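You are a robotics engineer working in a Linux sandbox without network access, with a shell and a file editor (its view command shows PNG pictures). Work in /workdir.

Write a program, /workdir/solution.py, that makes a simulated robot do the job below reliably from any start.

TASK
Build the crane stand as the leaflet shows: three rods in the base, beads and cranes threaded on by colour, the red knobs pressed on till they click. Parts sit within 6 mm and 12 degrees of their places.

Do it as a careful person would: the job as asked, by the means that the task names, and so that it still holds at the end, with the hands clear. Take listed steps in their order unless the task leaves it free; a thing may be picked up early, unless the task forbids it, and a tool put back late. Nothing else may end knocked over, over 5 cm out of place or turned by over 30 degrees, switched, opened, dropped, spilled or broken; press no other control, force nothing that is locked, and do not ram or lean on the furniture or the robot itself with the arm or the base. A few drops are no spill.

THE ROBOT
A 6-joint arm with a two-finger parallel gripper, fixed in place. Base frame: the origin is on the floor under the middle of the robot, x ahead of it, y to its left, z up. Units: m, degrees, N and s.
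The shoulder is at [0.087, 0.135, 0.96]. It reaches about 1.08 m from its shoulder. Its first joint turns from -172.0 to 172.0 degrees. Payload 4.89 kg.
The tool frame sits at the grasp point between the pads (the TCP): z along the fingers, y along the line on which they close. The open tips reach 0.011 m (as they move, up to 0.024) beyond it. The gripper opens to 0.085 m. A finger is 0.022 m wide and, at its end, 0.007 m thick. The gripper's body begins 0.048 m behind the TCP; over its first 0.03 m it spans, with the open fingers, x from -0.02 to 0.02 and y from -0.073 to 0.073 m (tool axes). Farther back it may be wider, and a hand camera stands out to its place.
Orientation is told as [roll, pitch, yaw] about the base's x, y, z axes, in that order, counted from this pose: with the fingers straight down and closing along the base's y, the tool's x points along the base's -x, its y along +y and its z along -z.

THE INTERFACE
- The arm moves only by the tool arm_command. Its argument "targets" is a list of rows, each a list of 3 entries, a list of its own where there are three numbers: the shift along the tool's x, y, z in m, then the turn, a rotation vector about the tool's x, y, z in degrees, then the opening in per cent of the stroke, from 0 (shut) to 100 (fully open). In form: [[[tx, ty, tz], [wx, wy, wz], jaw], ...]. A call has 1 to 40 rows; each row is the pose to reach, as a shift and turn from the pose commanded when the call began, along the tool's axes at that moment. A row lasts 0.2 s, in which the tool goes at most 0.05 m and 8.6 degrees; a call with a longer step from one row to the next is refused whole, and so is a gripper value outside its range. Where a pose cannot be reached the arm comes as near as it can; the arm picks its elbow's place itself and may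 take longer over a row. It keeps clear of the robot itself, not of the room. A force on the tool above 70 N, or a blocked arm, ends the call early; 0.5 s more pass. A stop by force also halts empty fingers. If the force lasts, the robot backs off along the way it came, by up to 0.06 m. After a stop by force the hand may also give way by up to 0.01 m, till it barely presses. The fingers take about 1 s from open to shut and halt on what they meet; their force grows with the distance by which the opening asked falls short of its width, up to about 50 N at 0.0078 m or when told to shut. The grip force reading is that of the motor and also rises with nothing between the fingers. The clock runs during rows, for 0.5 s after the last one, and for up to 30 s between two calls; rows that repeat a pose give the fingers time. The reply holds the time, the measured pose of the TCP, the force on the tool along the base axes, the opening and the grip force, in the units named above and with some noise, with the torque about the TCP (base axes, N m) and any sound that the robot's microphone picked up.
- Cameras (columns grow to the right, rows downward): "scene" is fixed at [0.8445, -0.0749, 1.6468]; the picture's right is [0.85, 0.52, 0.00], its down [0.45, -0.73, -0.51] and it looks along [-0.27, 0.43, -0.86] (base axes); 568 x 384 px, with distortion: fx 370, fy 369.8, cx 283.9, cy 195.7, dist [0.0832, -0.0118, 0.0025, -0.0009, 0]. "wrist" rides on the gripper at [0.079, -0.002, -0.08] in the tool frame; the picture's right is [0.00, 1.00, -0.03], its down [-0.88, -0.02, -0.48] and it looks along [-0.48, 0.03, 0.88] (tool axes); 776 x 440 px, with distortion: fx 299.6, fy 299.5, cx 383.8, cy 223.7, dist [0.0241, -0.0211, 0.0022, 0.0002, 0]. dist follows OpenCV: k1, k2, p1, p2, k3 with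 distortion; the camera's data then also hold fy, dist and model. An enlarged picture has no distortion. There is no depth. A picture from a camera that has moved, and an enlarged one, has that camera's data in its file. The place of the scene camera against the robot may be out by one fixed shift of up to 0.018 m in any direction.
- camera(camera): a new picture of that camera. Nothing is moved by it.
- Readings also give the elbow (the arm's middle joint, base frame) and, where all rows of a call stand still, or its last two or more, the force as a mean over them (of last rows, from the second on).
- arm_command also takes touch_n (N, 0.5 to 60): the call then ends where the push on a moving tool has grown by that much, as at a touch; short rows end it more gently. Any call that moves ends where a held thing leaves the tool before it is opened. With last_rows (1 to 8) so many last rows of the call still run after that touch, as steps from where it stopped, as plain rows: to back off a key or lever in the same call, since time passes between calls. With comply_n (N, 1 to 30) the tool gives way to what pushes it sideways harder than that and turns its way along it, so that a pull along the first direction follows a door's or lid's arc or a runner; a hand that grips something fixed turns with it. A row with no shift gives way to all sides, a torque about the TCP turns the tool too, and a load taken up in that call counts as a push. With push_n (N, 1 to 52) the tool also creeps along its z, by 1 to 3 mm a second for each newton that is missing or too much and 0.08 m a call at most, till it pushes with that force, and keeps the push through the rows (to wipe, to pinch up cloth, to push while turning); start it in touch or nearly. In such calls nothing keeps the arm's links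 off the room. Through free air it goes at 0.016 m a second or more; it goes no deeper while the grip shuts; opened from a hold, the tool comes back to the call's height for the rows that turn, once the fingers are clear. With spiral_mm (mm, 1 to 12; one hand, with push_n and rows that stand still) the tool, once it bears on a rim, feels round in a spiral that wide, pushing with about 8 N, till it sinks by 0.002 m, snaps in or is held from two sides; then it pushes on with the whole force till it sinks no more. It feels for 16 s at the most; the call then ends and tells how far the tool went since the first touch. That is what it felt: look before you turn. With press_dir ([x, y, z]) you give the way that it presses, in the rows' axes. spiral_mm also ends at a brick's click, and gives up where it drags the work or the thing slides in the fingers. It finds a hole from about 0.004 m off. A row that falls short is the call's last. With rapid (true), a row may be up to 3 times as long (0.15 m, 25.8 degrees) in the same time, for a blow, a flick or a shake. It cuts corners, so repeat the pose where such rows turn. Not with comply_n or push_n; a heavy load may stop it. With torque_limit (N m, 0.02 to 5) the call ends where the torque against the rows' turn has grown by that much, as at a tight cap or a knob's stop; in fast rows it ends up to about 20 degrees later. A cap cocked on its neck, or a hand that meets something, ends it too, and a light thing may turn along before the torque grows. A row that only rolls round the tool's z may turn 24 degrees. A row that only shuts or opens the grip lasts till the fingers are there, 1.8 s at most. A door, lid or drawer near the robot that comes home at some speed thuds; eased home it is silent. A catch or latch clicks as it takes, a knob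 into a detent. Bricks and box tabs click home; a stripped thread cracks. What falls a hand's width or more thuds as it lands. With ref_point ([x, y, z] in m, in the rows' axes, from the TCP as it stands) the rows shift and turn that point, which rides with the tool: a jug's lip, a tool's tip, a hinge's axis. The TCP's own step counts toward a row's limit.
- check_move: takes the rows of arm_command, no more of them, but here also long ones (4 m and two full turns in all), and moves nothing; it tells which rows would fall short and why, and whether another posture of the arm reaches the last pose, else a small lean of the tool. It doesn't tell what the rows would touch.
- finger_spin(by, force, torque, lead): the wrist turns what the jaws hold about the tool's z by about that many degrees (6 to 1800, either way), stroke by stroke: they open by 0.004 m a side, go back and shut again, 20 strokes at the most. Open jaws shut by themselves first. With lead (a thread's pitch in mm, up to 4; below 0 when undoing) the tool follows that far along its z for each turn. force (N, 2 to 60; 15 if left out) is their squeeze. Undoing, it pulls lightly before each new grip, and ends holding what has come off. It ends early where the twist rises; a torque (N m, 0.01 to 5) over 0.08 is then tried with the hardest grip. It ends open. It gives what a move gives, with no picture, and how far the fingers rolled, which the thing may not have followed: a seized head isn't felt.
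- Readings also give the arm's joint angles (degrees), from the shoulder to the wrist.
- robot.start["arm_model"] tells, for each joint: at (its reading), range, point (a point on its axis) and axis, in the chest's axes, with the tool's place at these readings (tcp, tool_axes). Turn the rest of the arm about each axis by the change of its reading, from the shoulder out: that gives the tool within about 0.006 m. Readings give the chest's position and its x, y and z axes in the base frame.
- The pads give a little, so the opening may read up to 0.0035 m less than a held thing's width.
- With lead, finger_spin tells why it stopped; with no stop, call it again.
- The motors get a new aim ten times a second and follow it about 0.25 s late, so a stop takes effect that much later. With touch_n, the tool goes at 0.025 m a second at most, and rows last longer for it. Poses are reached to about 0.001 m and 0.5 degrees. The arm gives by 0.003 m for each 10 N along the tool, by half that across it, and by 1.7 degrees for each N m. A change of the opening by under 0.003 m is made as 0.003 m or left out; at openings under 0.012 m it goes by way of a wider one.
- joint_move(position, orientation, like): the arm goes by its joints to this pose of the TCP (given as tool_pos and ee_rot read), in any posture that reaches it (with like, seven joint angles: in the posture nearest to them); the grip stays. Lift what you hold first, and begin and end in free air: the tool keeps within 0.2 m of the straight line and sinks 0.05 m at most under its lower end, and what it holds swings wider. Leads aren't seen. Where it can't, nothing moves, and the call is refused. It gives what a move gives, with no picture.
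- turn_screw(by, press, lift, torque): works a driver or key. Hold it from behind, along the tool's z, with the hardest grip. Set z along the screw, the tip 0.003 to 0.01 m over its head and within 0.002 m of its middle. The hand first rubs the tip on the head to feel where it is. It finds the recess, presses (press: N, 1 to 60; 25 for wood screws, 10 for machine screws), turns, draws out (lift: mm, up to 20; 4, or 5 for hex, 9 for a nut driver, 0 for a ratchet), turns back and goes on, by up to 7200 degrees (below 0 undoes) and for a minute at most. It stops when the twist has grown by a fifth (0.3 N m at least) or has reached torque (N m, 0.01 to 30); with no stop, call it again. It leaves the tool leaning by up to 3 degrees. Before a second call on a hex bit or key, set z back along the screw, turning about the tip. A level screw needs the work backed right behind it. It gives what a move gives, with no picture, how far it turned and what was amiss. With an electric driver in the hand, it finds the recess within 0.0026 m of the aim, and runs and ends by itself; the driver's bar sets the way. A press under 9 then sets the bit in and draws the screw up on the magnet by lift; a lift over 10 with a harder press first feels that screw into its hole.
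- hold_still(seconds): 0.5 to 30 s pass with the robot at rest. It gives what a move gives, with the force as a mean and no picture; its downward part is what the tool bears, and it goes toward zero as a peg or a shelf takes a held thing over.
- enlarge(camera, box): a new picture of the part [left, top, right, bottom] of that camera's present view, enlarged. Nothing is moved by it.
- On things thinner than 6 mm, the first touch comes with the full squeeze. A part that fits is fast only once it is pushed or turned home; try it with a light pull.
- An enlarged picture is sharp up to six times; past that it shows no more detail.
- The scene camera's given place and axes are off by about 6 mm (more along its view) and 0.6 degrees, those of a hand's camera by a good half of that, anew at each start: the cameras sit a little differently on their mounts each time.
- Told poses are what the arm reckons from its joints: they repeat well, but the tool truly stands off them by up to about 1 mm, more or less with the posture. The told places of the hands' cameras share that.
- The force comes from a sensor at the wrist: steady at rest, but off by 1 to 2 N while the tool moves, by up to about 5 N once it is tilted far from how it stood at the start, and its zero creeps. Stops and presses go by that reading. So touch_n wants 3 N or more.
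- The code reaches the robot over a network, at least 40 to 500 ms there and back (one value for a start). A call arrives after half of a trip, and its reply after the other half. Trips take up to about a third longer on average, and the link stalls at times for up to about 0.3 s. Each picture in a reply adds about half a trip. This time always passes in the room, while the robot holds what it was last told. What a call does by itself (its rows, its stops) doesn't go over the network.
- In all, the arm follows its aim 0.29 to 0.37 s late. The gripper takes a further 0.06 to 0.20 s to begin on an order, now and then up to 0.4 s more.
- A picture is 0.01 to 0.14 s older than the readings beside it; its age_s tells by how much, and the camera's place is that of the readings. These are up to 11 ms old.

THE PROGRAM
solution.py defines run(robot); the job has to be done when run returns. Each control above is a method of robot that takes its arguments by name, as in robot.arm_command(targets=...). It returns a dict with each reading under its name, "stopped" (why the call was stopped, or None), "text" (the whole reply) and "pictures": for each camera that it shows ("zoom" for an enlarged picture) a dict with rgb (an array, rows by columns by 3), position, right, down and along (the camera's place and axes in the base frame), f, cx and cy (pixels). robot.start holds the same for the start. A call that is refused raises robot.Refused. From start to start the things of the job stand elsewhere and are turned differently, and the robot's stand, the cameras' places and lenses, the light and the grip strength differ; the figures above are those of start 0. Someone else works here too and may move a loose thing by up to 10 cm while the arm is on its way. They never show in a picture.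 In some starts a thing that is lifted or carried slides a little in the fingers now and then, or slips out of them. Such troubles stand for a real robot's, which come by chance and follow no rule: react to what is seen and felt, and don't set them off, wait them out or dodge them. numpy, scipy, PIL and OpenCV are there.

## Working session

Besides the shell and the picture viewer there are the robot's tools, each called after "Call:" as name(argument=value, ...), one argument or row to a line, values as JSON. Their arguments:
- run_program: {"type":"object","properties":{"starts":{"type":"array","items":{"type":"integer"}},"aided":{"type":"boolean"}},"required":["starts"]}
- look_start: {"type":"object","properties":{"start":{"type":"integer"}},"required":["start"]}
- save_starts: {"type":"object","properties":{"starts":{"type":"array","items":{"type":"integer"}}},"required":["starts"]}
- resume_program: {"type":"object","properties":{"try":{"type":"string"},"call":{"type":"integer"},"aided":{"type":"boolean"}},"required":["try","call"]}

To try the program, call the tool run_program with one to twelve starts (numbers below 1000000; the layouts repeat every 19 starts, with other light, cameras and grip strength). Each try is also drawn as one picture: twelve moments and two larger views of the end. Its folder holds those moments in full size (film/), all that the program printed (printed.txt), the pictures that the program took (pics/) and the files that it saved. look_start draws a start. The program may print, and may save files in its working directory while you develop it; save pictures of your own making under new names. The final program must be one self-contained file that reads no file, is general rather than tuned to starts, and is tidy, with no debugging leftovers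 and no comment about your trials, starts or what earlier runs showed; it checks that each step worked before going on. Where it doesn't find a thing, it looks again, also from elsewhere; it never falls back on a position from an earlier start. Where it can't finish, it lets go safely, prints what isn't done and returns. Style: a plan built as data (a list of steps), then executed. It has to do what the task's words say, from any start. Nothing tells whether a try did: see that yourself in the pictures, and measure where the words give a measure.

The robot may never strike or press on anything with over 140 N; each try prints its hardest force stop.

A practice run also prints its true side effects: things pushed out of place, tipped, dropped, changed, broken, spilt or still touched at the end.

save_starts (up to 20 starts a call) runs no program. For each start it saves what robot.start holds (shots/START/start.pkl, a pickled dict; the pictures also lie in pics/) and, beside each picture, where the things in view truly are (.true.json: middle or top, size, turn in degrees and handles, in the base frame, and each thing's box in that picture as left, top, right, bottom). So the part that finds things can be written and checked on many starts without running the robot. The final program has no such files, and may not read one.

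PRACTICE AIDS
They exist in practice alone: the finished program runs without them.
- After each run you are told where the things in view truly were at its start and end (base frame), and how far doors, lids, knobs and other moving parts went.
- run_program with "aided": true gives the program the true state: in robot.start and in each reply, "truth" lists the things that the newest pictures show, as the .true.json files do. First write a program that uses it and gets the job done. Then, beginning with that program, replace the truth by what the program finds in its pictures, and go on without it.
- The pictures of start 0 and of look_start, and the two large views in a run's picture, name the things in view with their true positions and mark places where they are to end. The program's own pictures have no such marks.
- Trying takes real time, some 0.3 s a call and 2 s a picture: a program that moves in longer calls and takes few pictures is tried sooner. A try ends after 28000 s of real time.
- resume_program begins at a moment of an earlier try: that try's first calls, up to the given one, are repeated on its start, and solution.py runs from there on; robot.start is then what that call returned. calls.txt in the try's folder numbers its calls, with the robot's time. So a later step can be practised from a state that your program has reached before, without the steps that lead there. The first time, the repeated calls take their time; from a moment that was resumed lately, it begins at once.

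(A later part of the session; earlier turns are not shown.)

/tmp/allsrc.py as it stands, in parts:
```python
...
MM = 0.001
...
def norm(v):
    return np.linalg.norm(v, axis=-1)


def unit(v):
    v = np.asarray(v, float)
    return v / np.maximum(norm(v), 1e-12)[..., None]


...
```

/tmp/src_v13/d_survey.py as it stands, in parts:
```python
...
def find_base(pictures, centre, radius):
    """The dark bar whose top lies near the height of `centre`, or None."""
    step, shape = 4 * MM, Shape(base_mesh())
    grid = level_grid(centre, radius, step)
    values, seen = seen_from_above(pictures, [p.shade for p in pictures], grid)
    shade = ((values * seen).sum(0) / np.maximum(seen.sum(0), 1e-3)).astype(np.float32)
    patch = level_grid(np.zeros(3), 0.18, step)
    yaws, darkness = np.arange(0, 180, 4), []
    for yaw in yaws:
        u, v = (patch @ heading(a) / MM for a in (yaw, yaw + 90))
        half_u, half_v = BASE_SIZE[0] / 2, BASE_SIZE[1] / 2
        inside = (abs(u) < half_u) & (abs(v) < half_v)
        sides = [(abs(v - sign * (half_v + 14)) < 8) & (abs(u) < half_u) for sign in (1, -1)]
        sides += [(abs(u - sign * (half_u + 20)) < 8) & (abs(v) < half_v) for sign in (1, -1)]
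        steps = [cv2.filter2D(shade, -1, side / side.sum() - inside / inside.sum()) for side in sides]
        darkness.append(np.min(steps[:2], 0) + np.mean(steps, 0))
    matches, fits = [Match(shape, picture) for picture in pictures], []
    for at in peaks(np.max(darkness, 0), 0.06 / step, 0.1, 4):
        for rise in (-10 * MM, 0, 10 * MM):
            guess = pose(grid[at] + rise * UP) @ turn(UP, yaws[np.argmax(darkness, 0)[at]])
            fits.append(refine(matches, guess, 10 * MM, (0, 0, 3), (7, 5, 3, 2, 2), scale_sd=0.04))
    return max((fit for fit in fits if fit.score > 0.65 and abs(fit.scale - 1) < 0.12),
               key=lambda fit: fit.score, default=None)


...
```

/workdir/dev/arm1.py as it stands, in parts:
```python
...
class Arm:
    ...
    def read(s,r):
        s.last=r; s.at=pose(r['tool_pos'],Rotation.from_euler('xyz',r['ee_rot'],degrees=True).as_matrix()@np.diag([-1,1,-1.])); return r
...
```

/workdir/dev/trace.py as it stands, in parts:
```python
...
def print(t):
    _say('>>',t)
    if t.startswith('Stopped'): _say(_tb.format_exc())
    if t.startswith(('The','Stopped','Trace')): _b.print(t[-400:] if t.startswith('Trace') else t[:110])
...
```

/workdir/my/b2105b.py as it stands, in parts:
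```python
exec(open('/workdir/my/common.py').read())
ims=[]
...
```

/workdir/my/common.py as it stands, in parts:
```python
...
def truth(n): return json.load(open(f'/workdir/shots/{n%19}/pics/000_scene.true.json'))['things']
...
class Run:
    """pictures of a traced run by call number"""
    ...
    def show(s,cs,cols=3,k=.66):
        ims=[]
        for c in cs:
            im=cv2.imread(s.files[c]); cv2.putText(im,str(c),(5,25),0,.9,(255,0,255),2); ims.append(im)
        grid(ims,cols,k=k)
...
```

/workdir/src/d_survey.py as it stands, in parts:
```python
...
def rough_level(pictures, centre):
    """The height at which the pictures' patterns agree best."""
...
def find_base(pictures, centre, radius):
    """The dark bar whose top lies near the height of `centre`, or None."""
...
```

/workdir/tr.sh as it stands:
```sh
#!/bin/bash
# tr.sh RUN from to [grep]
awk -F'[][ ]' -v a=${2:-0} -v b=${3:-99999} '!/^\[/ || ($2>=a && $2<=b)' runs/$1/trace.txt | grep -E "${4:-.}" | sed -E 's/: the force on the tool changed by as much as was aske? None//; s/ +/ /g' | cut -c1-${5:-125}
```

View /workdir/my/m.png

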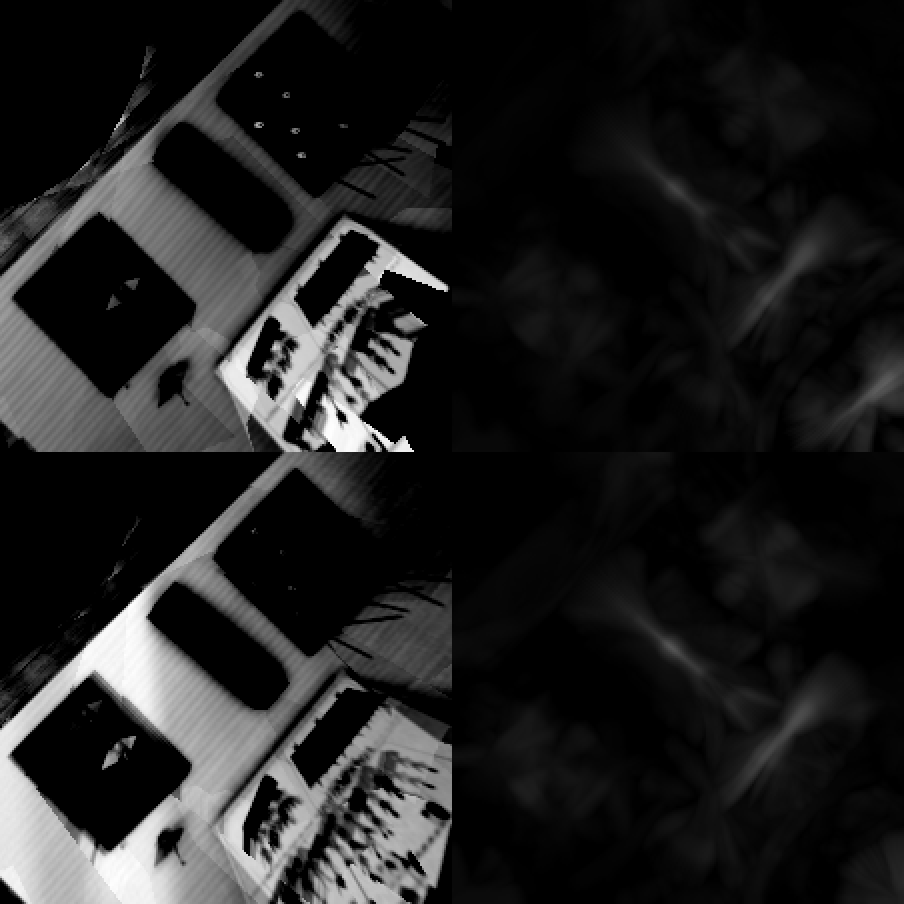

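```bash
cd /workdir && sed -i 's|for at in peaks(np.max(darkness, 0), 0.06 / step, 0.1, 4):|for at in peaks(np.max(darkness, 0), 0.06 / step, 0.1, 14):|' src/d_survey.py && grep -n "0.1, 14" src/d_survey.py && cat > my/baserank.py <<'E'
exec(open('/workdir/my/common.py').read())
import multiprocessing as mp
cv2.setNumThreads(1)
_refine=refine
def job(d):
    global refine
    try:
        R=Run(d)
        cs=[c for c in R.calls if R.L[c-1][0]=='camera']
        P=R(*cs[:5]); hub=R.arm.kinematics.hub
    except Exception as e: return None
    centre=hub*(1,1,0)+0.72*unit((P[2].eye-hub)*(1,1,0))
    centre[2]=rough_level(P,centre)+11*MM
    F=[]
    def refine(*a,**k):
        F.append(_refine(*a,**k)); return F[-1]
    t=time.process_time(); b=find_base(P,centre,.45); t=time.process_time()-t; refine=_refine
    n=int(d.split('start')[-1]); tb=[x for x in truth(n) if 'base' in x['name']][0]['centre']
    ok=[norm(f.place[:2,3]-tb[:2])<.012 for f in F]
    return os.path.basename(d),(ok.index(True)//3+1 if any(ok) else 99),round(b.score,2) if b else None,round(max(f.score for f,o in zip(F,ok) if norm(f.place[:2,3]-tb[:2])>.1),2),round(max(f.score for f,o in zip(F,ok) if not o),2),bool(b and norm(b.place[:2,3]-tb[:2])<.012),round(t,1)
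ds=[os.path.dirname(f) for f in sorted(glob.glob('/workdir/runs/0[345]*/calls.pkl'))]
with mp.Pool(min(os.cpu_count(),6)) as p: out=[o for o in p.map(job,ds[-70:]) if o]
print(len(out),'right',sum(o[5] for o in out),'ranks',sorted(o[1] for o in out)[-10:],'min score',min(o[2] or 0 for o in out),'max far decoy',max(o[3] for o in out),'max near',max(o[4] for o in out),'time',max(o[6] for o in out))
for o in out:
    if o[1]>1 or not o[5] or o[2]-o[4]<.08: print(o)
E
OMP_NUM_THREADS=1 OPENBLAS_NUM_THREADS=1 timeout 560 python my/baserank.py
```

```text
60:    for at in peaks(np.max(darkness, 0), 0.06 / step, 0.1, 14):multiprocessing.pool.RemoteTraceback: 
"""
Traceback (most recent call last):
  File "/workdir/my/baserank.py", line 12, in job
    centre=hub*(1,1,0)+0.72*unit((P[2].eye-hub)*(1,1,0))
                                  ~^^^
IndexError: list index out of range
"""

The above exception was the direct cause of the following exception:

Traceback (most recent call last):
  File "/workdir/my/baserank.py", line 22, in <module>
    with mp.Pool(min(os.cpu_count(),6)) as p: out=[o for o in p.map(job,ds[-70:]) if o]
                                                              ~~~~~^^^^^^^^^^^^^^
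IndexError: list index out of range
```

```bash
cd /workdir && ./tr.sh 054_start2098 30 230 | cut -c1-170 | grep -v "register\|found\|   " | head -120
```

```text
[32 54s] shape score 0.84/0.83 at [823.39 335.59 888.96] lean 0.2 yaw 0.0 moved [-0.14 -0.15 0.69]
[32 54s] measure rod score 0.84/0.83 at [822.97 335.87 751.22] lean 0.2 yaw 0.0 moved [0.51 0.67 0.74]
[32 54s] take cost 0 tilt 0 skew 0 open 13.5 in [ 0. 0. 46.] q [ 14. 54. 50. 103. 90. -1.]
[35 54s] taken gap 3.60 width 3.54
[37 55s] ! stopped in row 10: the held thing left the tool; the commanded pose is None [ 0.4 -0.8 0.3] [661.1 442. 934. ]
[44 68s] >> put the rod (left): it slipped out of the fingers
[52 72s] measure rod score 0.85/0.74 at [746.41 436.2 748.53] lean 93.1 yaw -101.7 moved [ 0.08 -0.06 -1.13]
[52 75s] take cost 42 tilt 32 skew 0 open 8.5 in [ 0. 0. 29.] q [ 37. 56. 72. 137. 121. -107.]
[55 75s] ! stopped in row 9 [ 0.9 -0.8 2.7] [681.8 487.7 770.6]
[57 75s] taken gap 3.60 width 3.54
[63 76s] shape score 0.84/0.83 at [497.17 536.43 770.02] lean 0.3 yaw -0.0 moved [0.49 1.06 0.87]
[64 76s] load kept rod 0.76 [ 0.01 -0.18 0.03] [-0.14 -0.01 -0. ]
[66 76s] ! stopped in row 19 [ 0.8 -1.5 -0.1] [476.4 519.7 832.7]
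[66 76s] lower True (0, 0) drop 0.0 vs seat [ 0.06 -0.32 0.11] F [ 0.8 -1.5 -0.1] q [ 40. 48. 121. 230. 91. 0.]
[70 76s] shape score 0.78/0.78 at [493.17 535.08 889.01] lean 0.2 yaw -38.8 moved [-4. -1.36 -0.06]
[70 76s] STEP put the rod (middle)
[79 77s] measure rod None moved None
[85 88s] >> put the rod (middle): it is not where it was seen
[90 89s] shape score 0.78/0.69 at [852.16 302.54 889.23] lean 0.2 yaw 0.0 moved [ 0.05 -0.22 0.93]
[90 89s] measure rod score 0.78/0.69 at [851.74 302.47 751.49] lean 0.2 yaw 0.0 moved [ 0.37 -0.32 1.01]
[90 89s] take cost 0 tilt 0 skew 0 open 13.5 in [ 0. 0. 46.] q [ 12. 56. 45. 101. 90. -3.]
[93 89s] taken gap 3.60 width 3.54
[98 90s] shape score 0.11/0.09 at [590.5 460.16 767.45] lean 0.0 yaw -0.0 moved [ 7.63 -7.33 -2.57]
[104 90s] base score 0.97/0.94 at [586.85 451.53 769.31] lean 0.0 yaw 145.2 0.9875445908289882
[108 91s] shape score 0.94/0.90 at [586.39 451.91 769.26] lean 0.0 yaw 0.0 moved [-0.46 0.38 -0.76]
[109 91s] load kept rod 0.55 [-0.25 0.09 -0.1 ] [0.04 0.13 0. ]
[111 91s] ! stopped in row 19 [ 0.6 -0.5 1.3] [586.6 451.8 881.5]
[111 91s] lower True (0, 0) drop 0.0 vs seat [ 0.57 -0.18 0.72] F [ 0.6 -0.5 1.3] q [ 30. 34. 85. 119. 90. -46.]
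[115 91s] shape score 0.86/0.86 at [585.95 452.18 888.3 ] lean 0.1 yaw -34.8 moved [-0.44 0.28 -0.01]
[115 91s] STEP put the rod (right)
[120 100s] shape score 0.82/0.81 at [495.72 515.22 889.04] lean 0.3 yaw 0.0 moved [ 0.24 -0.03 -0.01]
[120 100s] measure rod score 0.82/0.81 at [495.43 514.61 751.3 ] lean 0.3 yaw 0.0 moved [-0.33 0.23 -0.05]
[120 108s] take cost 43 tilt 10 skew 0 open 8.5 in [ 9. 9. 79.] q [ 39. 36. 78. 105. 91. -6.]
[123 108s] taken gap 3.60 width 3.54
[128 109s] shape score 0.89/0.89 at [677.42 388.15 771.05] lean 0.1 yaw -0.0 moved [ 0.69 -1. 1.79]
[129 109s] load kept rod 0.61 [0.3 0.12 0.09] [ 0.06 -0.15 0. ]
[131 109s] lower True (0, 0) drop 0.0 vs seat [-0.49 -0.28 -0.76] F [ 0.7 -0.4 0.9] q [21. 44. 66. 99. 89. 6.]
[135 109s] shape score 0.85/0.85 at [677.45 387.61 890.09] lean 0.0 yaw -34.8 moved [ 0.03 -0.54 0. ]
[135 109s] STEP put the bead (left)
[140 111s] measure bead score 0.87/0.82 at [870.94 158.19 751.34] lean 0.0 yaw -0.0 moved [ 0.27 -0.03 -0.9 ]
[140 111s] take cost 0 tilt -0 skew 0 open 24.8 in [ 0. 0. 34.] q [ 2. 58. 57. 115. 90. 2.]
[143 111s] taken gap 14.30 width 14.76
[143 111s] low way 7 [-23.47 26.3 21.02] grip 19.3
[148 112s] shape score 0.07/0.04 at [489.89 509.53 888.27] lean 0.0 yaw -34.8 moved [-6.62 -4.75 -0.79]
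[154 113s] base score 0.98/0.98 at [586.9 451.45 769.51] lean 0.0 yaw 145.2 0.9866112914715193
[156 113s] shape score 0.04/0.04 at [501.03 510.88 889.08] lean 0.0 yaw -34.8 moved [ 4.72 -3.92 0.02]
[160 113s] shape score 0.04/0.02 at [491.49 515.42 889.07] lean 0.0 yaw -34.8 moved [-4.82 0.62 0. ]
[164 113s] shape score 0.10/0.09 at [499.9 512.97 889.07] lean 0.0 yaw -34.8 moved [ 3.59 -1.84 0.01]
[168 113s] set down bead [441.48 373.91 753.89] lean 0 height -3.1
[199 167s] STEP put the rod (left)
[212 176s] shape score 0.86/0.85 at [904.9 291.86 889.68] lean 0.1 yaw -0.0 moved [ 0.23 0.08 -0.37]
[212 176s] measure rod score 0.86/0.85 at [904.66 291.7 751.94] lean 0.1 yaw -0.0 moved [ 1.9 -0.84 -0.44]
[212 176s] take cost 9 tilt -10 skew 0 open 13.5 in [ 0. 0. 48.] q [ 10. 58. 45. 112. 89. -5.]
[215 176s] taken gap 3.60 width 3.54
[220 177s] shape score 0.92/0.92 at [495.95 514.96 770.09] lean 0.1 yaw 0.0 moved [-0.59 0.78 -0.96]
[221 177s] load kept rod 0.62 [-0.33 0.06 -0.18] [ 0.03 0.17 -0. ]
[223 177s] ! stopped in row 19 [ 0.3 -1.2 0.3] [493.8 513.1 881.8]
[223 177s] lower True (0, 0) drop 0.0 vs seat [-0.19 -0.78 0.48] F [ 0.3 -1.2 0.3] q [ 38. 28. 98. 137. 89. -7.]
[227 177s] shape score 0.92/0.92 at [496.9 515.47 889.15] lean 0.1 yaw -34.8 moved [0.95 0.5 0.01]
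[227 177s] >> put the bead (left): the rod had come off
```

```bash
cd /workdir && sed -i 's/        P=R(\*cs\[:5\]); hub=R.arm.kinematics.hub/        P=R(*cs[:5]); hub=R.arm.kinematics.hub; P[4]; assert cs[4]<22/' my/baserank.py && OMP_NUM_THREADS=1 OPENBLAS_NUM_THREADS=1 timeout 560 python my/baserank.py 2>&1 | tail -30
```

```text
('035_start2029', 3, np.float32(0.91), np.float32(0.61), np.float32(0.71), True, 2.1)
('035_start2030', 2, np.float32(0.97), np.float32(0.55), np.float32(0.66), True, 2.3)
('035_start2035', 4, np.float32(0.92), np.float32(0.52), np.float32(0.66), True, 1.9)
('040_start2037', 3, np.float32(0.94), np.float32(0.51), np.float32(0.68), True, 2.0)
('040_start2039', 3, np.float32(0.96), np.float32(0.64), np.float32(0.74), True, 2.1)
('040_start2040', 3, np.float32(0.97), np.float32(0.49), np.float32(0.82), True, 2.1)
('040_start2041', 2, np.float32(0.97), np.float32(0.56), np.float32(0.7), True, 2.1)
('040_start2042', 2, np.float32(0.96), np.float32(0.63), np.float32(0.7), True, 2.2)
('040_start2043', 3, np.float32(0.91), np.float32(0.58), np.float32(0.65), True, 2.2)
('040_start2044', 3, np.float32(0.88), np.float32(0.61), np.float32(0.64), True, 2.1)
('043_start2048', 3, np.float32(0.97), np.float32(0.62), np.float32(0.74), True, 2.2)
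('043_start2049', 3, np.float32(0.95), np.float32(0.56), np.float32(0.65), True, 2.1)
('043_start2057', 3, np.float32(0.87), np.float32(0.57), np.float32(0.66), True, 2.2)
('043_start2059', 3, np.float32(0.98), np.float32(0.55), np.float32(0.9), True, 2.3)
('047_start2069', 3, np.float32(0.89), np.float32(0.55), np.float32(0.62), True, 2.2)
('051_start2069', 3, np.float32(0.87), np.float32(0.52), np.float32(0.62), True, 2.1)
('051_start2073', 2, np.float32(0.99), np.float32(0.62), np.float32(0.71), True, 2.2)
('051_start2077', 3, np.float32(0.98), np.float32(0.61), np.float32(0.75), True, 2.1)
('051_start2078', 3, np.float32(0.97), np.float32(0.51), np.float32(0.78), True, 2.1)
('051_start2080', 3, np.float32(0.94), np.float32(0.7), np.float32(0.7), True, 2.1)
('051_start2081', 3, np.float32(0.98), np.float32(0.69), np.float32(0.69), True, 2.2)
('051_start2082', 3, np.float32(0.9), np.float32(0.62), np.float32(0.66), True, 2.3)
('054_start2095', 3, np.float32(0.93), np.float32(0.64), np.float32(0.66), True, 2.1)
('054_start2096', 3, np.float32(0.98), np.float32(0.68), np.float32(0.75), True, 2.1)
('054_start2098', 4, np.float32(0.98), np.float32(0.55), np.float32(0.7), True, 2.1)
('054_start2099', 3, np.float32(0.96), np.float32(0.59), np.float32(0.68), True, 2.1)
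('054_start2100', 3, np.float32(0.97), np.float32(0.6), np.float32(0.7), True, 2.1)
('054_start2101', 3, np.float32(0.84), np.float32(0.58), np.float32(0.64), True, 2.2)
('054_start2102', 2, np.float32(0.92), np.float32(0.7), np.float32(0.7), True, 2.1)
('054_start2105', 5, np.float32(0.94), np.float32(0.57), np.float32(0.72), True, 2.0)
```

```bash
cd /workdir && sed -n 1,105p src/g_bench.py; python - <<'E'
exec(open('/workdir/my/common.py').read())
R=Run('054_start2098')
for c in range(60,88):
    n,k,e=R.L[c-1]
    print(c,n,round(e.get('clock',0),1),np.round(np.array(e.get('tool_pos',[0,0,0]))*1000),e.get('ee_rot'),e.get('force'),e.get('finger_gap'),e.get('heard'))
R.show([c for c in R.calls if 62<=c<=85][:9])
E
```

```text
# ---------------------------------------------------------------- what is known of the table

HOVER, LIFT = 14 * MM, 20 * MM


class Bench:
    """Where the things stand, and how far the hand stays from them."""

    def __init__(self, base, scale, leaflet):
        self.base, self.scale, self.leaflet = base, scale, leaflet
        self.base_shape, self.sheet = Shape(base_mesh(), scale), Shape(sheet_mesh())
        self.base_skin, self.sheet_skin = self.base_shape.surface(7 * MM), self.sheet.surface(12 * MM)
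        sorts = [Sort(kind, scale) for kind in ("rod", "bead", "knob", "ring", "peg")]
        sorts += [Sort("crane", scale, colour) for colour in CRANE_HUES]
        self.sorts = {sort.name: sort for sort in sorts}
        self.loose, self.stacks, self.bared_pegs, self.clearings = [], [[], [], []], [], []
        self.extent = np.vstack([np.zeros(3), apply(base, self.base_shape.vertices),
                                 apply(leaflet, self.sheet.vertices)])

    def sorts_of(self, *kinds):
        return [sort for kind in kinds for sort in self.sorts.values() if sort.kind == kind]

    def mm(self, size):
        return size * MM * self.scale

    @property
    def table(self):
        return self.base[2, 3] - self.mm(BASE_SIZE[2])

    @property
    def built(self):
        return [part for stack in self.stacks for part in stack]

    def on_mat(self, point):
        return np.r_[point[:2], self.table + MAT_THICKNESS * MM]

    def over_base(self, points, margin_mm):
        offsets = np.abs(apply(inverse(self.base), points))
        return (offsets < self.mm(np.array(BASE_SIZE) / 2 + margin_mm))[..., :2].all(-1)

    def may_be_loose(self, part):
        """Whether a sighting lies above the table, outside the base, and is no part of the stand."""
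        ground = self.base[2, 3] if self.over_base(part.middle, -3) else self.table
        return (part.middle[2] > ground - 8 * MM
                and not any(built.sort is part.sort and overlap(built, part) for built in self.built))

    def has_strayed(self, part):
        """Whether a part has fallen over, or stands where it would get built in."""
        return not part.upright or norm(apply(self.base, self.base_skin) - part.middle).min() < 0.045

    def cranes_near(self, part, distance):
        return any(built.sort.kind == "crane" and norm(built.middle - part.middle) < distance
                   for built in self.built)

    def hole(self, post):
        if self.stacks[post]:
            return apply(self.stacks[post][0].place, self.mm(HOLE_DEPTH) * UP)
        return apply(self.base, (post - 1) * self.mm(HOLE_PITCH) * X_AXIS)

    def entry(self, post):
        """Where the next part goes in: the hole, or the tip of the rod in it."""
        if not self.stacks[post]:
            return self.hole(post)
        rod = self.stacks[post][0]
        return apply(rod.place, rod.sort.length * UP)

    def seat(self, sort, post):
        """Where the lower end of the next part belongs."""
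        hole, entry = self.hole(post), self.entry(post)
        if sort.kind in ("rod", "knob"):
            return entry - self.mm(HOLE_DEPTH if sort.kind == "rod" else KNOB_SET_DEPTH) * UP
        rise = self.mm(FOOT_LENGTH - HOLE_DEPTH) + sum(p.sort.length for p in self.stacks[post][1:])
        return hole + (entry - hole) * rise / (entry - hole)[2]

    def note_taken(self, part):
        """A bead or a crane that stood upright may leave a peg behind."""
        self.loose.remove(part)
        if part.upright and part.sort.kind in ("bead", "crane"):
            self.bared_pegs.append(Part(self.sorts["peg"], part.place))

    def move_base(self, base):
        if base[:3, 0] @ self.base[:3, 0] < 0:
            base = base @ turn(UP, 180)
        for part in self.built:
            part.place = base @ inverse(self.base) @ part.place
        self.base = base

    def screens(self):
        """The big things, behind which no part is looked for."""
        printed = self.leaflet @ pose(7 * MM * Y_AXIS)
        return [(self.sheet, printed)] + [(part.sort.shape, part.place) for part in self.built]

    def props(self):
        """The base, set a little low so that it hides nothing that lies on it."""
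        return [(self.base_shape, shifted(self.base, -4 * MM * UP))]

    def obstacles(self, *without, wingspan=1.0):
        """Points on everything but the given parts; the leaflet is given more room higher up.
        The cranes may be counted narrower than they are, since they turn aside at a touch."""
        sheet = self.sheet_skin * 1.04 + 8 * MM * ramp(self.sheet_skin[:, 1:2], -0.04, 0.02) * UP
        narrowed = {"crane": (wingspan, wingspan, 1)}
        return np.vstack([apply(self.base, self.base_skin), apply(self.leaflet, sheet)] + [
            apply(part.place, part.sort.skin * narrowed.get(part.sort.kind, 1))
            for part in self.loose + self.built + self.bared_pegs if part not in without])

60 arm_command 185.4 [514. 504. 876.] [-0.3, -61.2, 39.2] [0.4, -1.2, -0.4] 0.0036 None
61 enlarge 0 [0 0 0] None None None None
62 arm_command 187.9 [470. 558. 876.] [-0.3, -61.2, 39.2] [0.3, -1.3, -0.4] 0.0036 None
63 enlarge 0 [0 0 0] None None None None
64 enlarge 0 [0 0 0] None None None None
65 arm_command 190.7 [476. 520. 879.] [-0.3, -61.2, 39.1] [0.5, -1.2, -0.7] 0.0036 None
66 arm_command 195.8 [476. 520. 833.] [-0.2, -61.2, 39.1] [0.8, -1.5, -0.1] 0.0036 None
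67 arm_command 197.4 [476. 520. 833.] [-0.3, -61.2, 38.7] [1.0, -1.9, -0.6] 0.012 None
68 arm_command 200.0 [476. 520. 920.] [-0.3, -61.2, 38.7] [0.6, -2.0, -0.8] 0.012 None
69 arm_command 201.5 [471. 560. 878.] [1.1, -61.0, 37.4] [0.7, -1.6, -0.3] 0.012 None
70 enlarge 0 [0 0 0] None None None None
71 arm_command 204.4 [469. 561. 876.] [1.5, -61.0, 37.3] [-2.2, 2.0, -2.5] 0.0848 None
72 arm_command 209.4 [423. 596. 942.] [0.1, -12.0, 16.2] [1.1, -0.4, 0.2] 0.0848 None
73 enlarge 0 [0 0 0] None None None None
74 arm_command 213.3 [473. 630. 944.] [0.3, 7.8, 56.2] [0.1, -0.6, 0.2] 0.0848 None
75 enlarge 0 [0 0 0] None None None None
76 arm_command 217.2 [460. 562. 943.] [0.2, -12.2, 96.3] [0.9, -0.3, -0.5] 0.0848 None
77 enlarge 0 [0 0 0] None None None None
78 arm_command 221.1 [400. 520. 917.] [-0.2, -32.0, 56.6] [0.7, -0.9, -0.8] 0.0848 None
79 enlarge 0 [0 0 0] None None None None
80 arm_command 225.7 [ 374.  582. 1040.] [-0.1, -11.8, 16.5] [1.1, -0.6, 0.0] 0.0848 None
81 enlarge 0 [0 0 0] None None None None
82 arm_command 229.6 [ 465.  617. 1052.] [0.2, 8.0, 56.0] [0.4, -0.6, 0.2] 0.0848 None
83 enlarge 0 [0 0 0] None None None None
84 arm_command 233.5 [ 466.  512. 1040.] [0.0, -12.1, 96.3] [0.8, -0.5, -0.9] 0.0848 None
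85 enlarge 0 [0 0 0] None None None None
86 arm_command 247.8 [ 466.  513. 1040.] [0.0, -12.0, 96.3] [0.8, -0.2, -0.9] 0.0135 None
87 arm_command 252.4 [862. 342. 938.] [-0.4, -0.4, 15.1] [0.8, 0.2, 0.2] 0.0135 None
```

View /workdir/my/m.png

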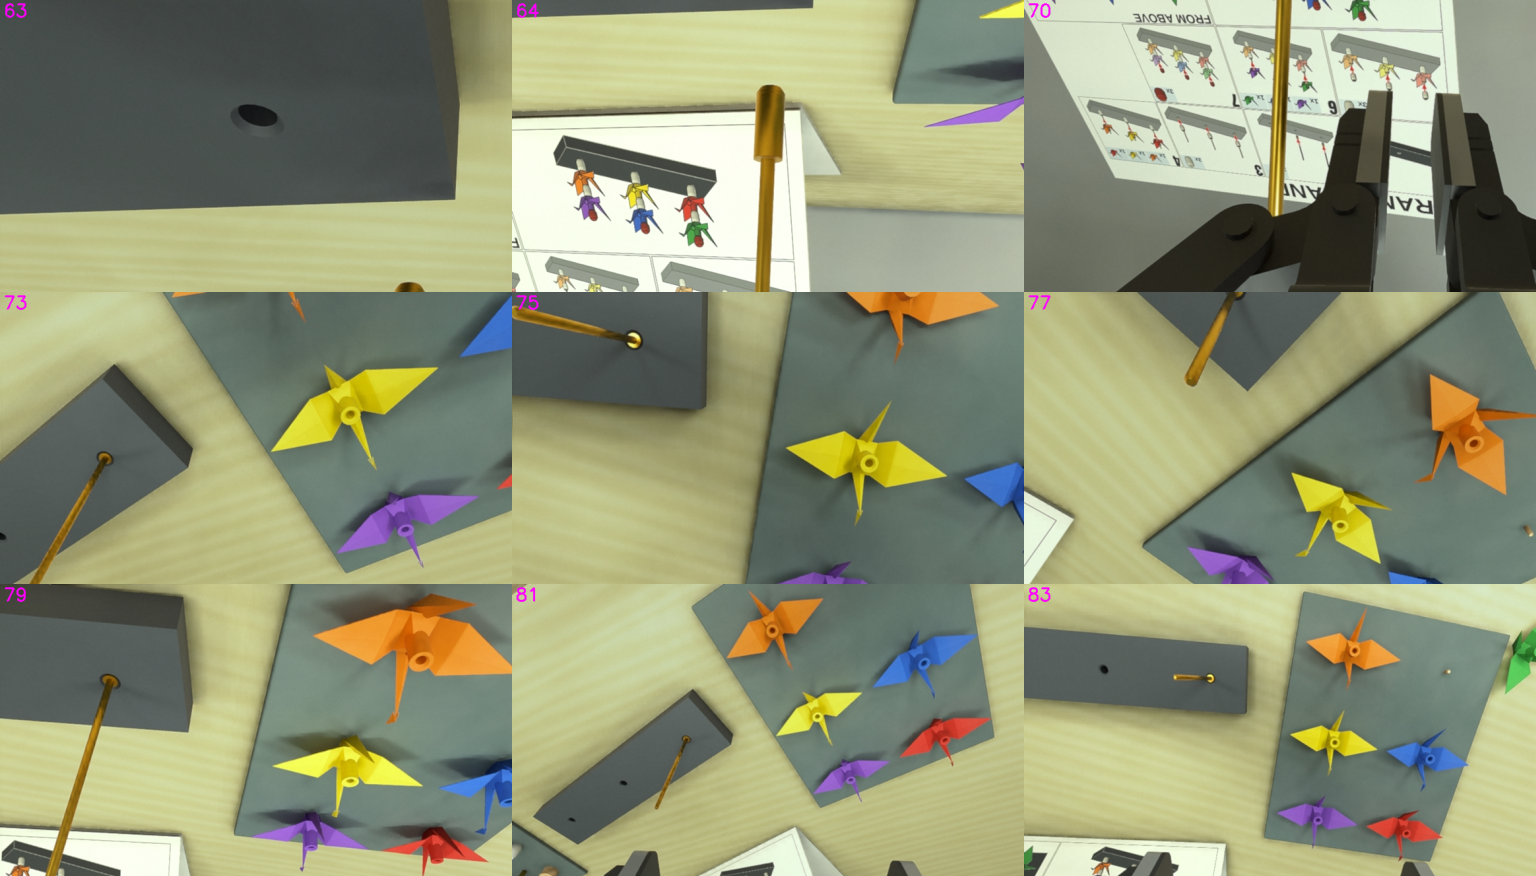

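```bash
cd /workdir && sed -n 106,300p src/g_bench.py; grep -n "set_gap" src/*.py
```

```text
def box_room(frame, boxes, cloud):
    """The least distance (0.03 at most) of boxes in a frame from points, and each box's bottom."""
    middles, halves = boxes.mean(1), np.diff(boxes, axis=1)[:, 0] / 2
    local = apply(inverse(frame), cloud)
    point, box = np.nonzero(cdist(local, middles) < norm(halves) + 0.03)
    return (norm(np.maximum(np.abs(local[point] - middles[box]) - halves[box], 0)).min(initial=0.03),
            apply(frame, middles)[:, 2] - halves @ np.abs(frame[2, :3]))


class Pilot:
    """Finds free poses and free ways for the hand."""

    BONE_RADIUS, TIGHTEST = 0.062, 100

    def __init__(self, arm, eye, bench):
        self.arm, self.eye, self.bench, self.kinematics = arm, eye, bench, arm.kinematics
        camera = eye.mount[:3, 3] / MM
        self.body = np.array([[(-20, -45, -78), (20, 45, -48)], [(-57, -45, -160), (45, 45, -78)],
                              [(40, -22, -135), (camera[0], 22, -78)], [camera - 20, camera + 20]])

    def clearance(self, hand, gap, cloud, load=None):
        """The least distance of hand, wrist and load (a part in the tool frame) from the
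        points, and of all but the fingertips from the mats; 0.03 at most."""
        mats = self.bench.table + MAT_THICKNESS * MM
        distance, bottoms = box_room(hand, np.concatenate([finger_boxes(gap), self.body]) * MM, cloud)
        bones = self.kinematics.solve(hand)[1][0]
        tall = cloud[cloud[:, 2] > bones[:, 2].min() - 0.1]
        rooms = [distance, np.delete(bottoms, FINGERTIP_BOXES).min() - mats,
                 cdist(tall, bones).min(initial=1) - self.BONE_RADIUS,
                 bones[:, 2].min() - self.BONE_RADIUS - self.bench.table]
        if load is not None:
            corners = load.sort.shape.vertices
            box = np.array([[corners.min(0), corners.max(0)]])
            distance, bottoms = box_room(hand @ load.place, box, cloud)
            rooms += [distance, bottoms[0] - mats]
        return min(rooms)

    def overreach(self, hand):
        """How far hand and wrist stand out of the part of the room that is known to be free."""
        sides = heading(np.arange(0.0, 360, 15)).T
        points = np.vstack([apply(hand, self.eye.mount[:3, 3] * (0.5, 1, 1)), hand[:3, 3],
                            self.kinematics.solve(hand)[1][0, :3]])
        return max(((points @ sides).max(0) - (self.bench.extent @ sides).max(0)).max() - 0.06, 0)

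    def route(self, goal, load):
        """A way from the present pose that is as low and direct as the things allow."""
        start, cloud, best = self.arm.aim, self.bench.obstacles(), (self.TIGHTEST, None)
        ends = [(end[:3, 3], self.clearance(end, self.arm.gap, cloud, load)) for end in (start, goal)]

        def tightness(hand):
            wanted = min(20 * MM, *(0.8 * room + 0.1 * norm(hand[:3, 3] - end) for end, room in ends))
            return max(wanted / max(self.clearance(hand, self.arm.gap, cloud, load), 0.02 * MM) - 1, 0)

        def corners(hand, height, pull, climb):
            """Up to a height and in toward the robot; straight up for as far as the climb."""
            rise = max(height - hand[2, 3], 0)
            inward = unit((self.kinematics.hub - hand[:3, 3]) * (1, 1, 0))
            return [hand, shifted(hand, min(rise, climb) * UP), shifted(hand, rise * UP + pull * inward)]

        low = min(start[2, 3], goal[2, 3])
        bends = [(0, 0), *itertools.product((0.03, 0.08, 0.16, 0.26), (0, 0.14))]
        ways = [(low + rise, *bend) for rise in np.arange(0, 0.45, 0.03) for bend in bends]
        for way in sorted(ways, key=sum):
            stops = corners(start, *way) + corners(goal, *way)[::-1]
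            legs = [(a, b) for a, b in zip(stops, stops[1:]) if not np.allclose(a, b, atol=1e-5)]
            probes = [hand for leg in legs for hand in self.kinematics.glide(*leg, 0.012)] + [goal]
            if not self.kinematics.reaches(probes[1:] + [goal]):
                continue
            for cost in itertools.accumulate(map(tightness, probes)):
                if cost > 0.9 * best[0]:
                    break
            else:
                best = cost, legs
            if best[0] < 0.1:
                break
        if best[1] is None:
            raise Setback("there is no free way for the hand")
        step = 0.03 if load is None else 0.02
        return [hand for a, b in best[1] for hand in self.kinematics.glide(a, b, step) + [b]] or [goal]

    def go(self, goal, load=None):
        self.arm.fly(self.route(goal, load))

    def is_free(self, hand, gap, cloud, load=None):
        return self.kinematics.reaches(hand) and self.clearance(hand, gap, cloud, load) > 9 * MM

    def low_way(self, post, load):
        """Poses that lift a load just clear of the mat and carry it level toward a post,
        to where it can still rise freely; none if there is no room for that."""
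        bench, aim, gap, cloud = self.bench, self.arm.aim, self.arm.gap, self.bench.obstacles()
        part, goal, ends = Part(load.sort, aim @ load.place), bench.hole(post), []
        height = part.lowest - bench.on_mat(part.middle)[2]
        start = shifted(aim, max(LIFT - height, LIFT if part.upright else LIFT / 2) * UP)

        def is_free(hand, room=8 * MM):
            return self.kinematics.reaches(hand) and self.clearance(hand, gap, cloud, load) > room

        def to_go(hand):
            return norm((hand[:3, 3] - goal)[:2])

        for mark in line_points(goal, bench.leaflet[:3, 3], 0.06):
            level = straight(start, pose(np.r_[mark[:2], start[2, 3]], start[:3, :3]), 0.012)
            ends += list(itertools.takewhile(is_free, [start] + level))[:-1]
        for end in sorted(ends, key=to_go):
            if to_go(end) < to_go(start) - 0.02 and all(is_free(shifted(end, rise * UP), 0.025)
                                                        for rise in np.arange(0.18, 0.03, -0.02)):
                return straight(aim, start, 5 * MM) + self.kinematics.glide(start, end, 0.02)
        return []

    def viewpoints(self, hand, gap, target, load=None):
        """Two free poses above this one, from which the target is seen from two sides."""
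        cloud, found = self.bench.obstacles(), []
        across = unit(hand[:3, 1] * (1, 1, 0))
        back = np.cross(across, UP)
        for rise, ahead, side in itertools.product((0.012, 0.045, 0.09), (0.02, -0.025),
                                                   (0.035, -0.035, 0.085, -0.085)):
            view = shifted(hand, rise * UP + ahead * back + side * across)
            hidden = load is not None and load.sort.shape.hides(
                apply(inverse(load.place), self.eye.mount[:3, 3]),
                apply(inverse(view @ load.place), target + 4 * MM * np.vstack([np.eye(3), -np.eye(3)]))
            ).any()
            if hidden or not self.eye.sees(view, gap, target) or not self.is_free(view, gap, cloud, load):
                continue
            for other in found:
                if abs((view - other)[:3, 3] @ across) > 0.045:
                    return sorted([other, view], key=lambda T: norm((T - self.arm.aim)[:3, 3]))
            found.append(view)
        return None

    def lookouts(self, point, distance, swerve=0, low=False):
        """Views of a point from left to right; the low ones show what lies under the cranes."""
        ways = ((-60, 40), (-20, 34), (20, 34), (60, 40)) if low else ((-40, 62), (0, 82), (40, 62))
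        return [self.lookout(point, distance, side + swerve, elevation) for side, elevation in ways]

    def lookout(self, point, distance, side, elevation):
        """A free pose whose camera looks at a point from about this direction, or None."""
        cloud, homeward = self.bench.obstacles(), bearing(self.kinematics.hub - point)
        for aside, flatter, farther in itertools.product((0, 20, -20), (0, 12, -12, 24, -24), (1, 1.25)):
            around, slope = homeward + side + aside, np.radians(elevation - flatter)
            camera = point + distance * farther * (heading(around) * np.cos(slope) + UP * np.sin(slope))
            axes = hand_axes(around, elevation - flatter - 74)
            hand = pose(camera - axes @ self.eye.mount[:3, 3], axes)
            if self.is_free(hand, WIDE_OPEN, cloud) and not self.overreach(hand):
                return hand
        return None


src/f_arm.py:130:    def set_gap(self, gap):
src/f_arm.py:140:        self.set_gap(size - squeeze)
src/f_arm.py:192:            self.arm.set_gap(gap)
src/i_scout.py:135:        self.arm.set_gap(WIDE_OPEN)
src/j_job.py:104:        self.arm.set_gap(grasp.opening if grasp else WIDE_OPEN)
src/j_job.py:130:        arm.set_gap(0)
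src/j_job.py:144:        arm.set_gap(0)
src/j_job.py:174:        arm.set_gap(grasp.opening)
src/j_job.py:186:            arm.set_gap(grasp.opening)
src/j_job.py:284:        arm.set_gap(max(load.sort.width, arm.gap) + 8 * MM)
src/j_job.py:313:        arm.set_gap(0)
src/j_job.py:346:            self.arm.set_gap(0)
```

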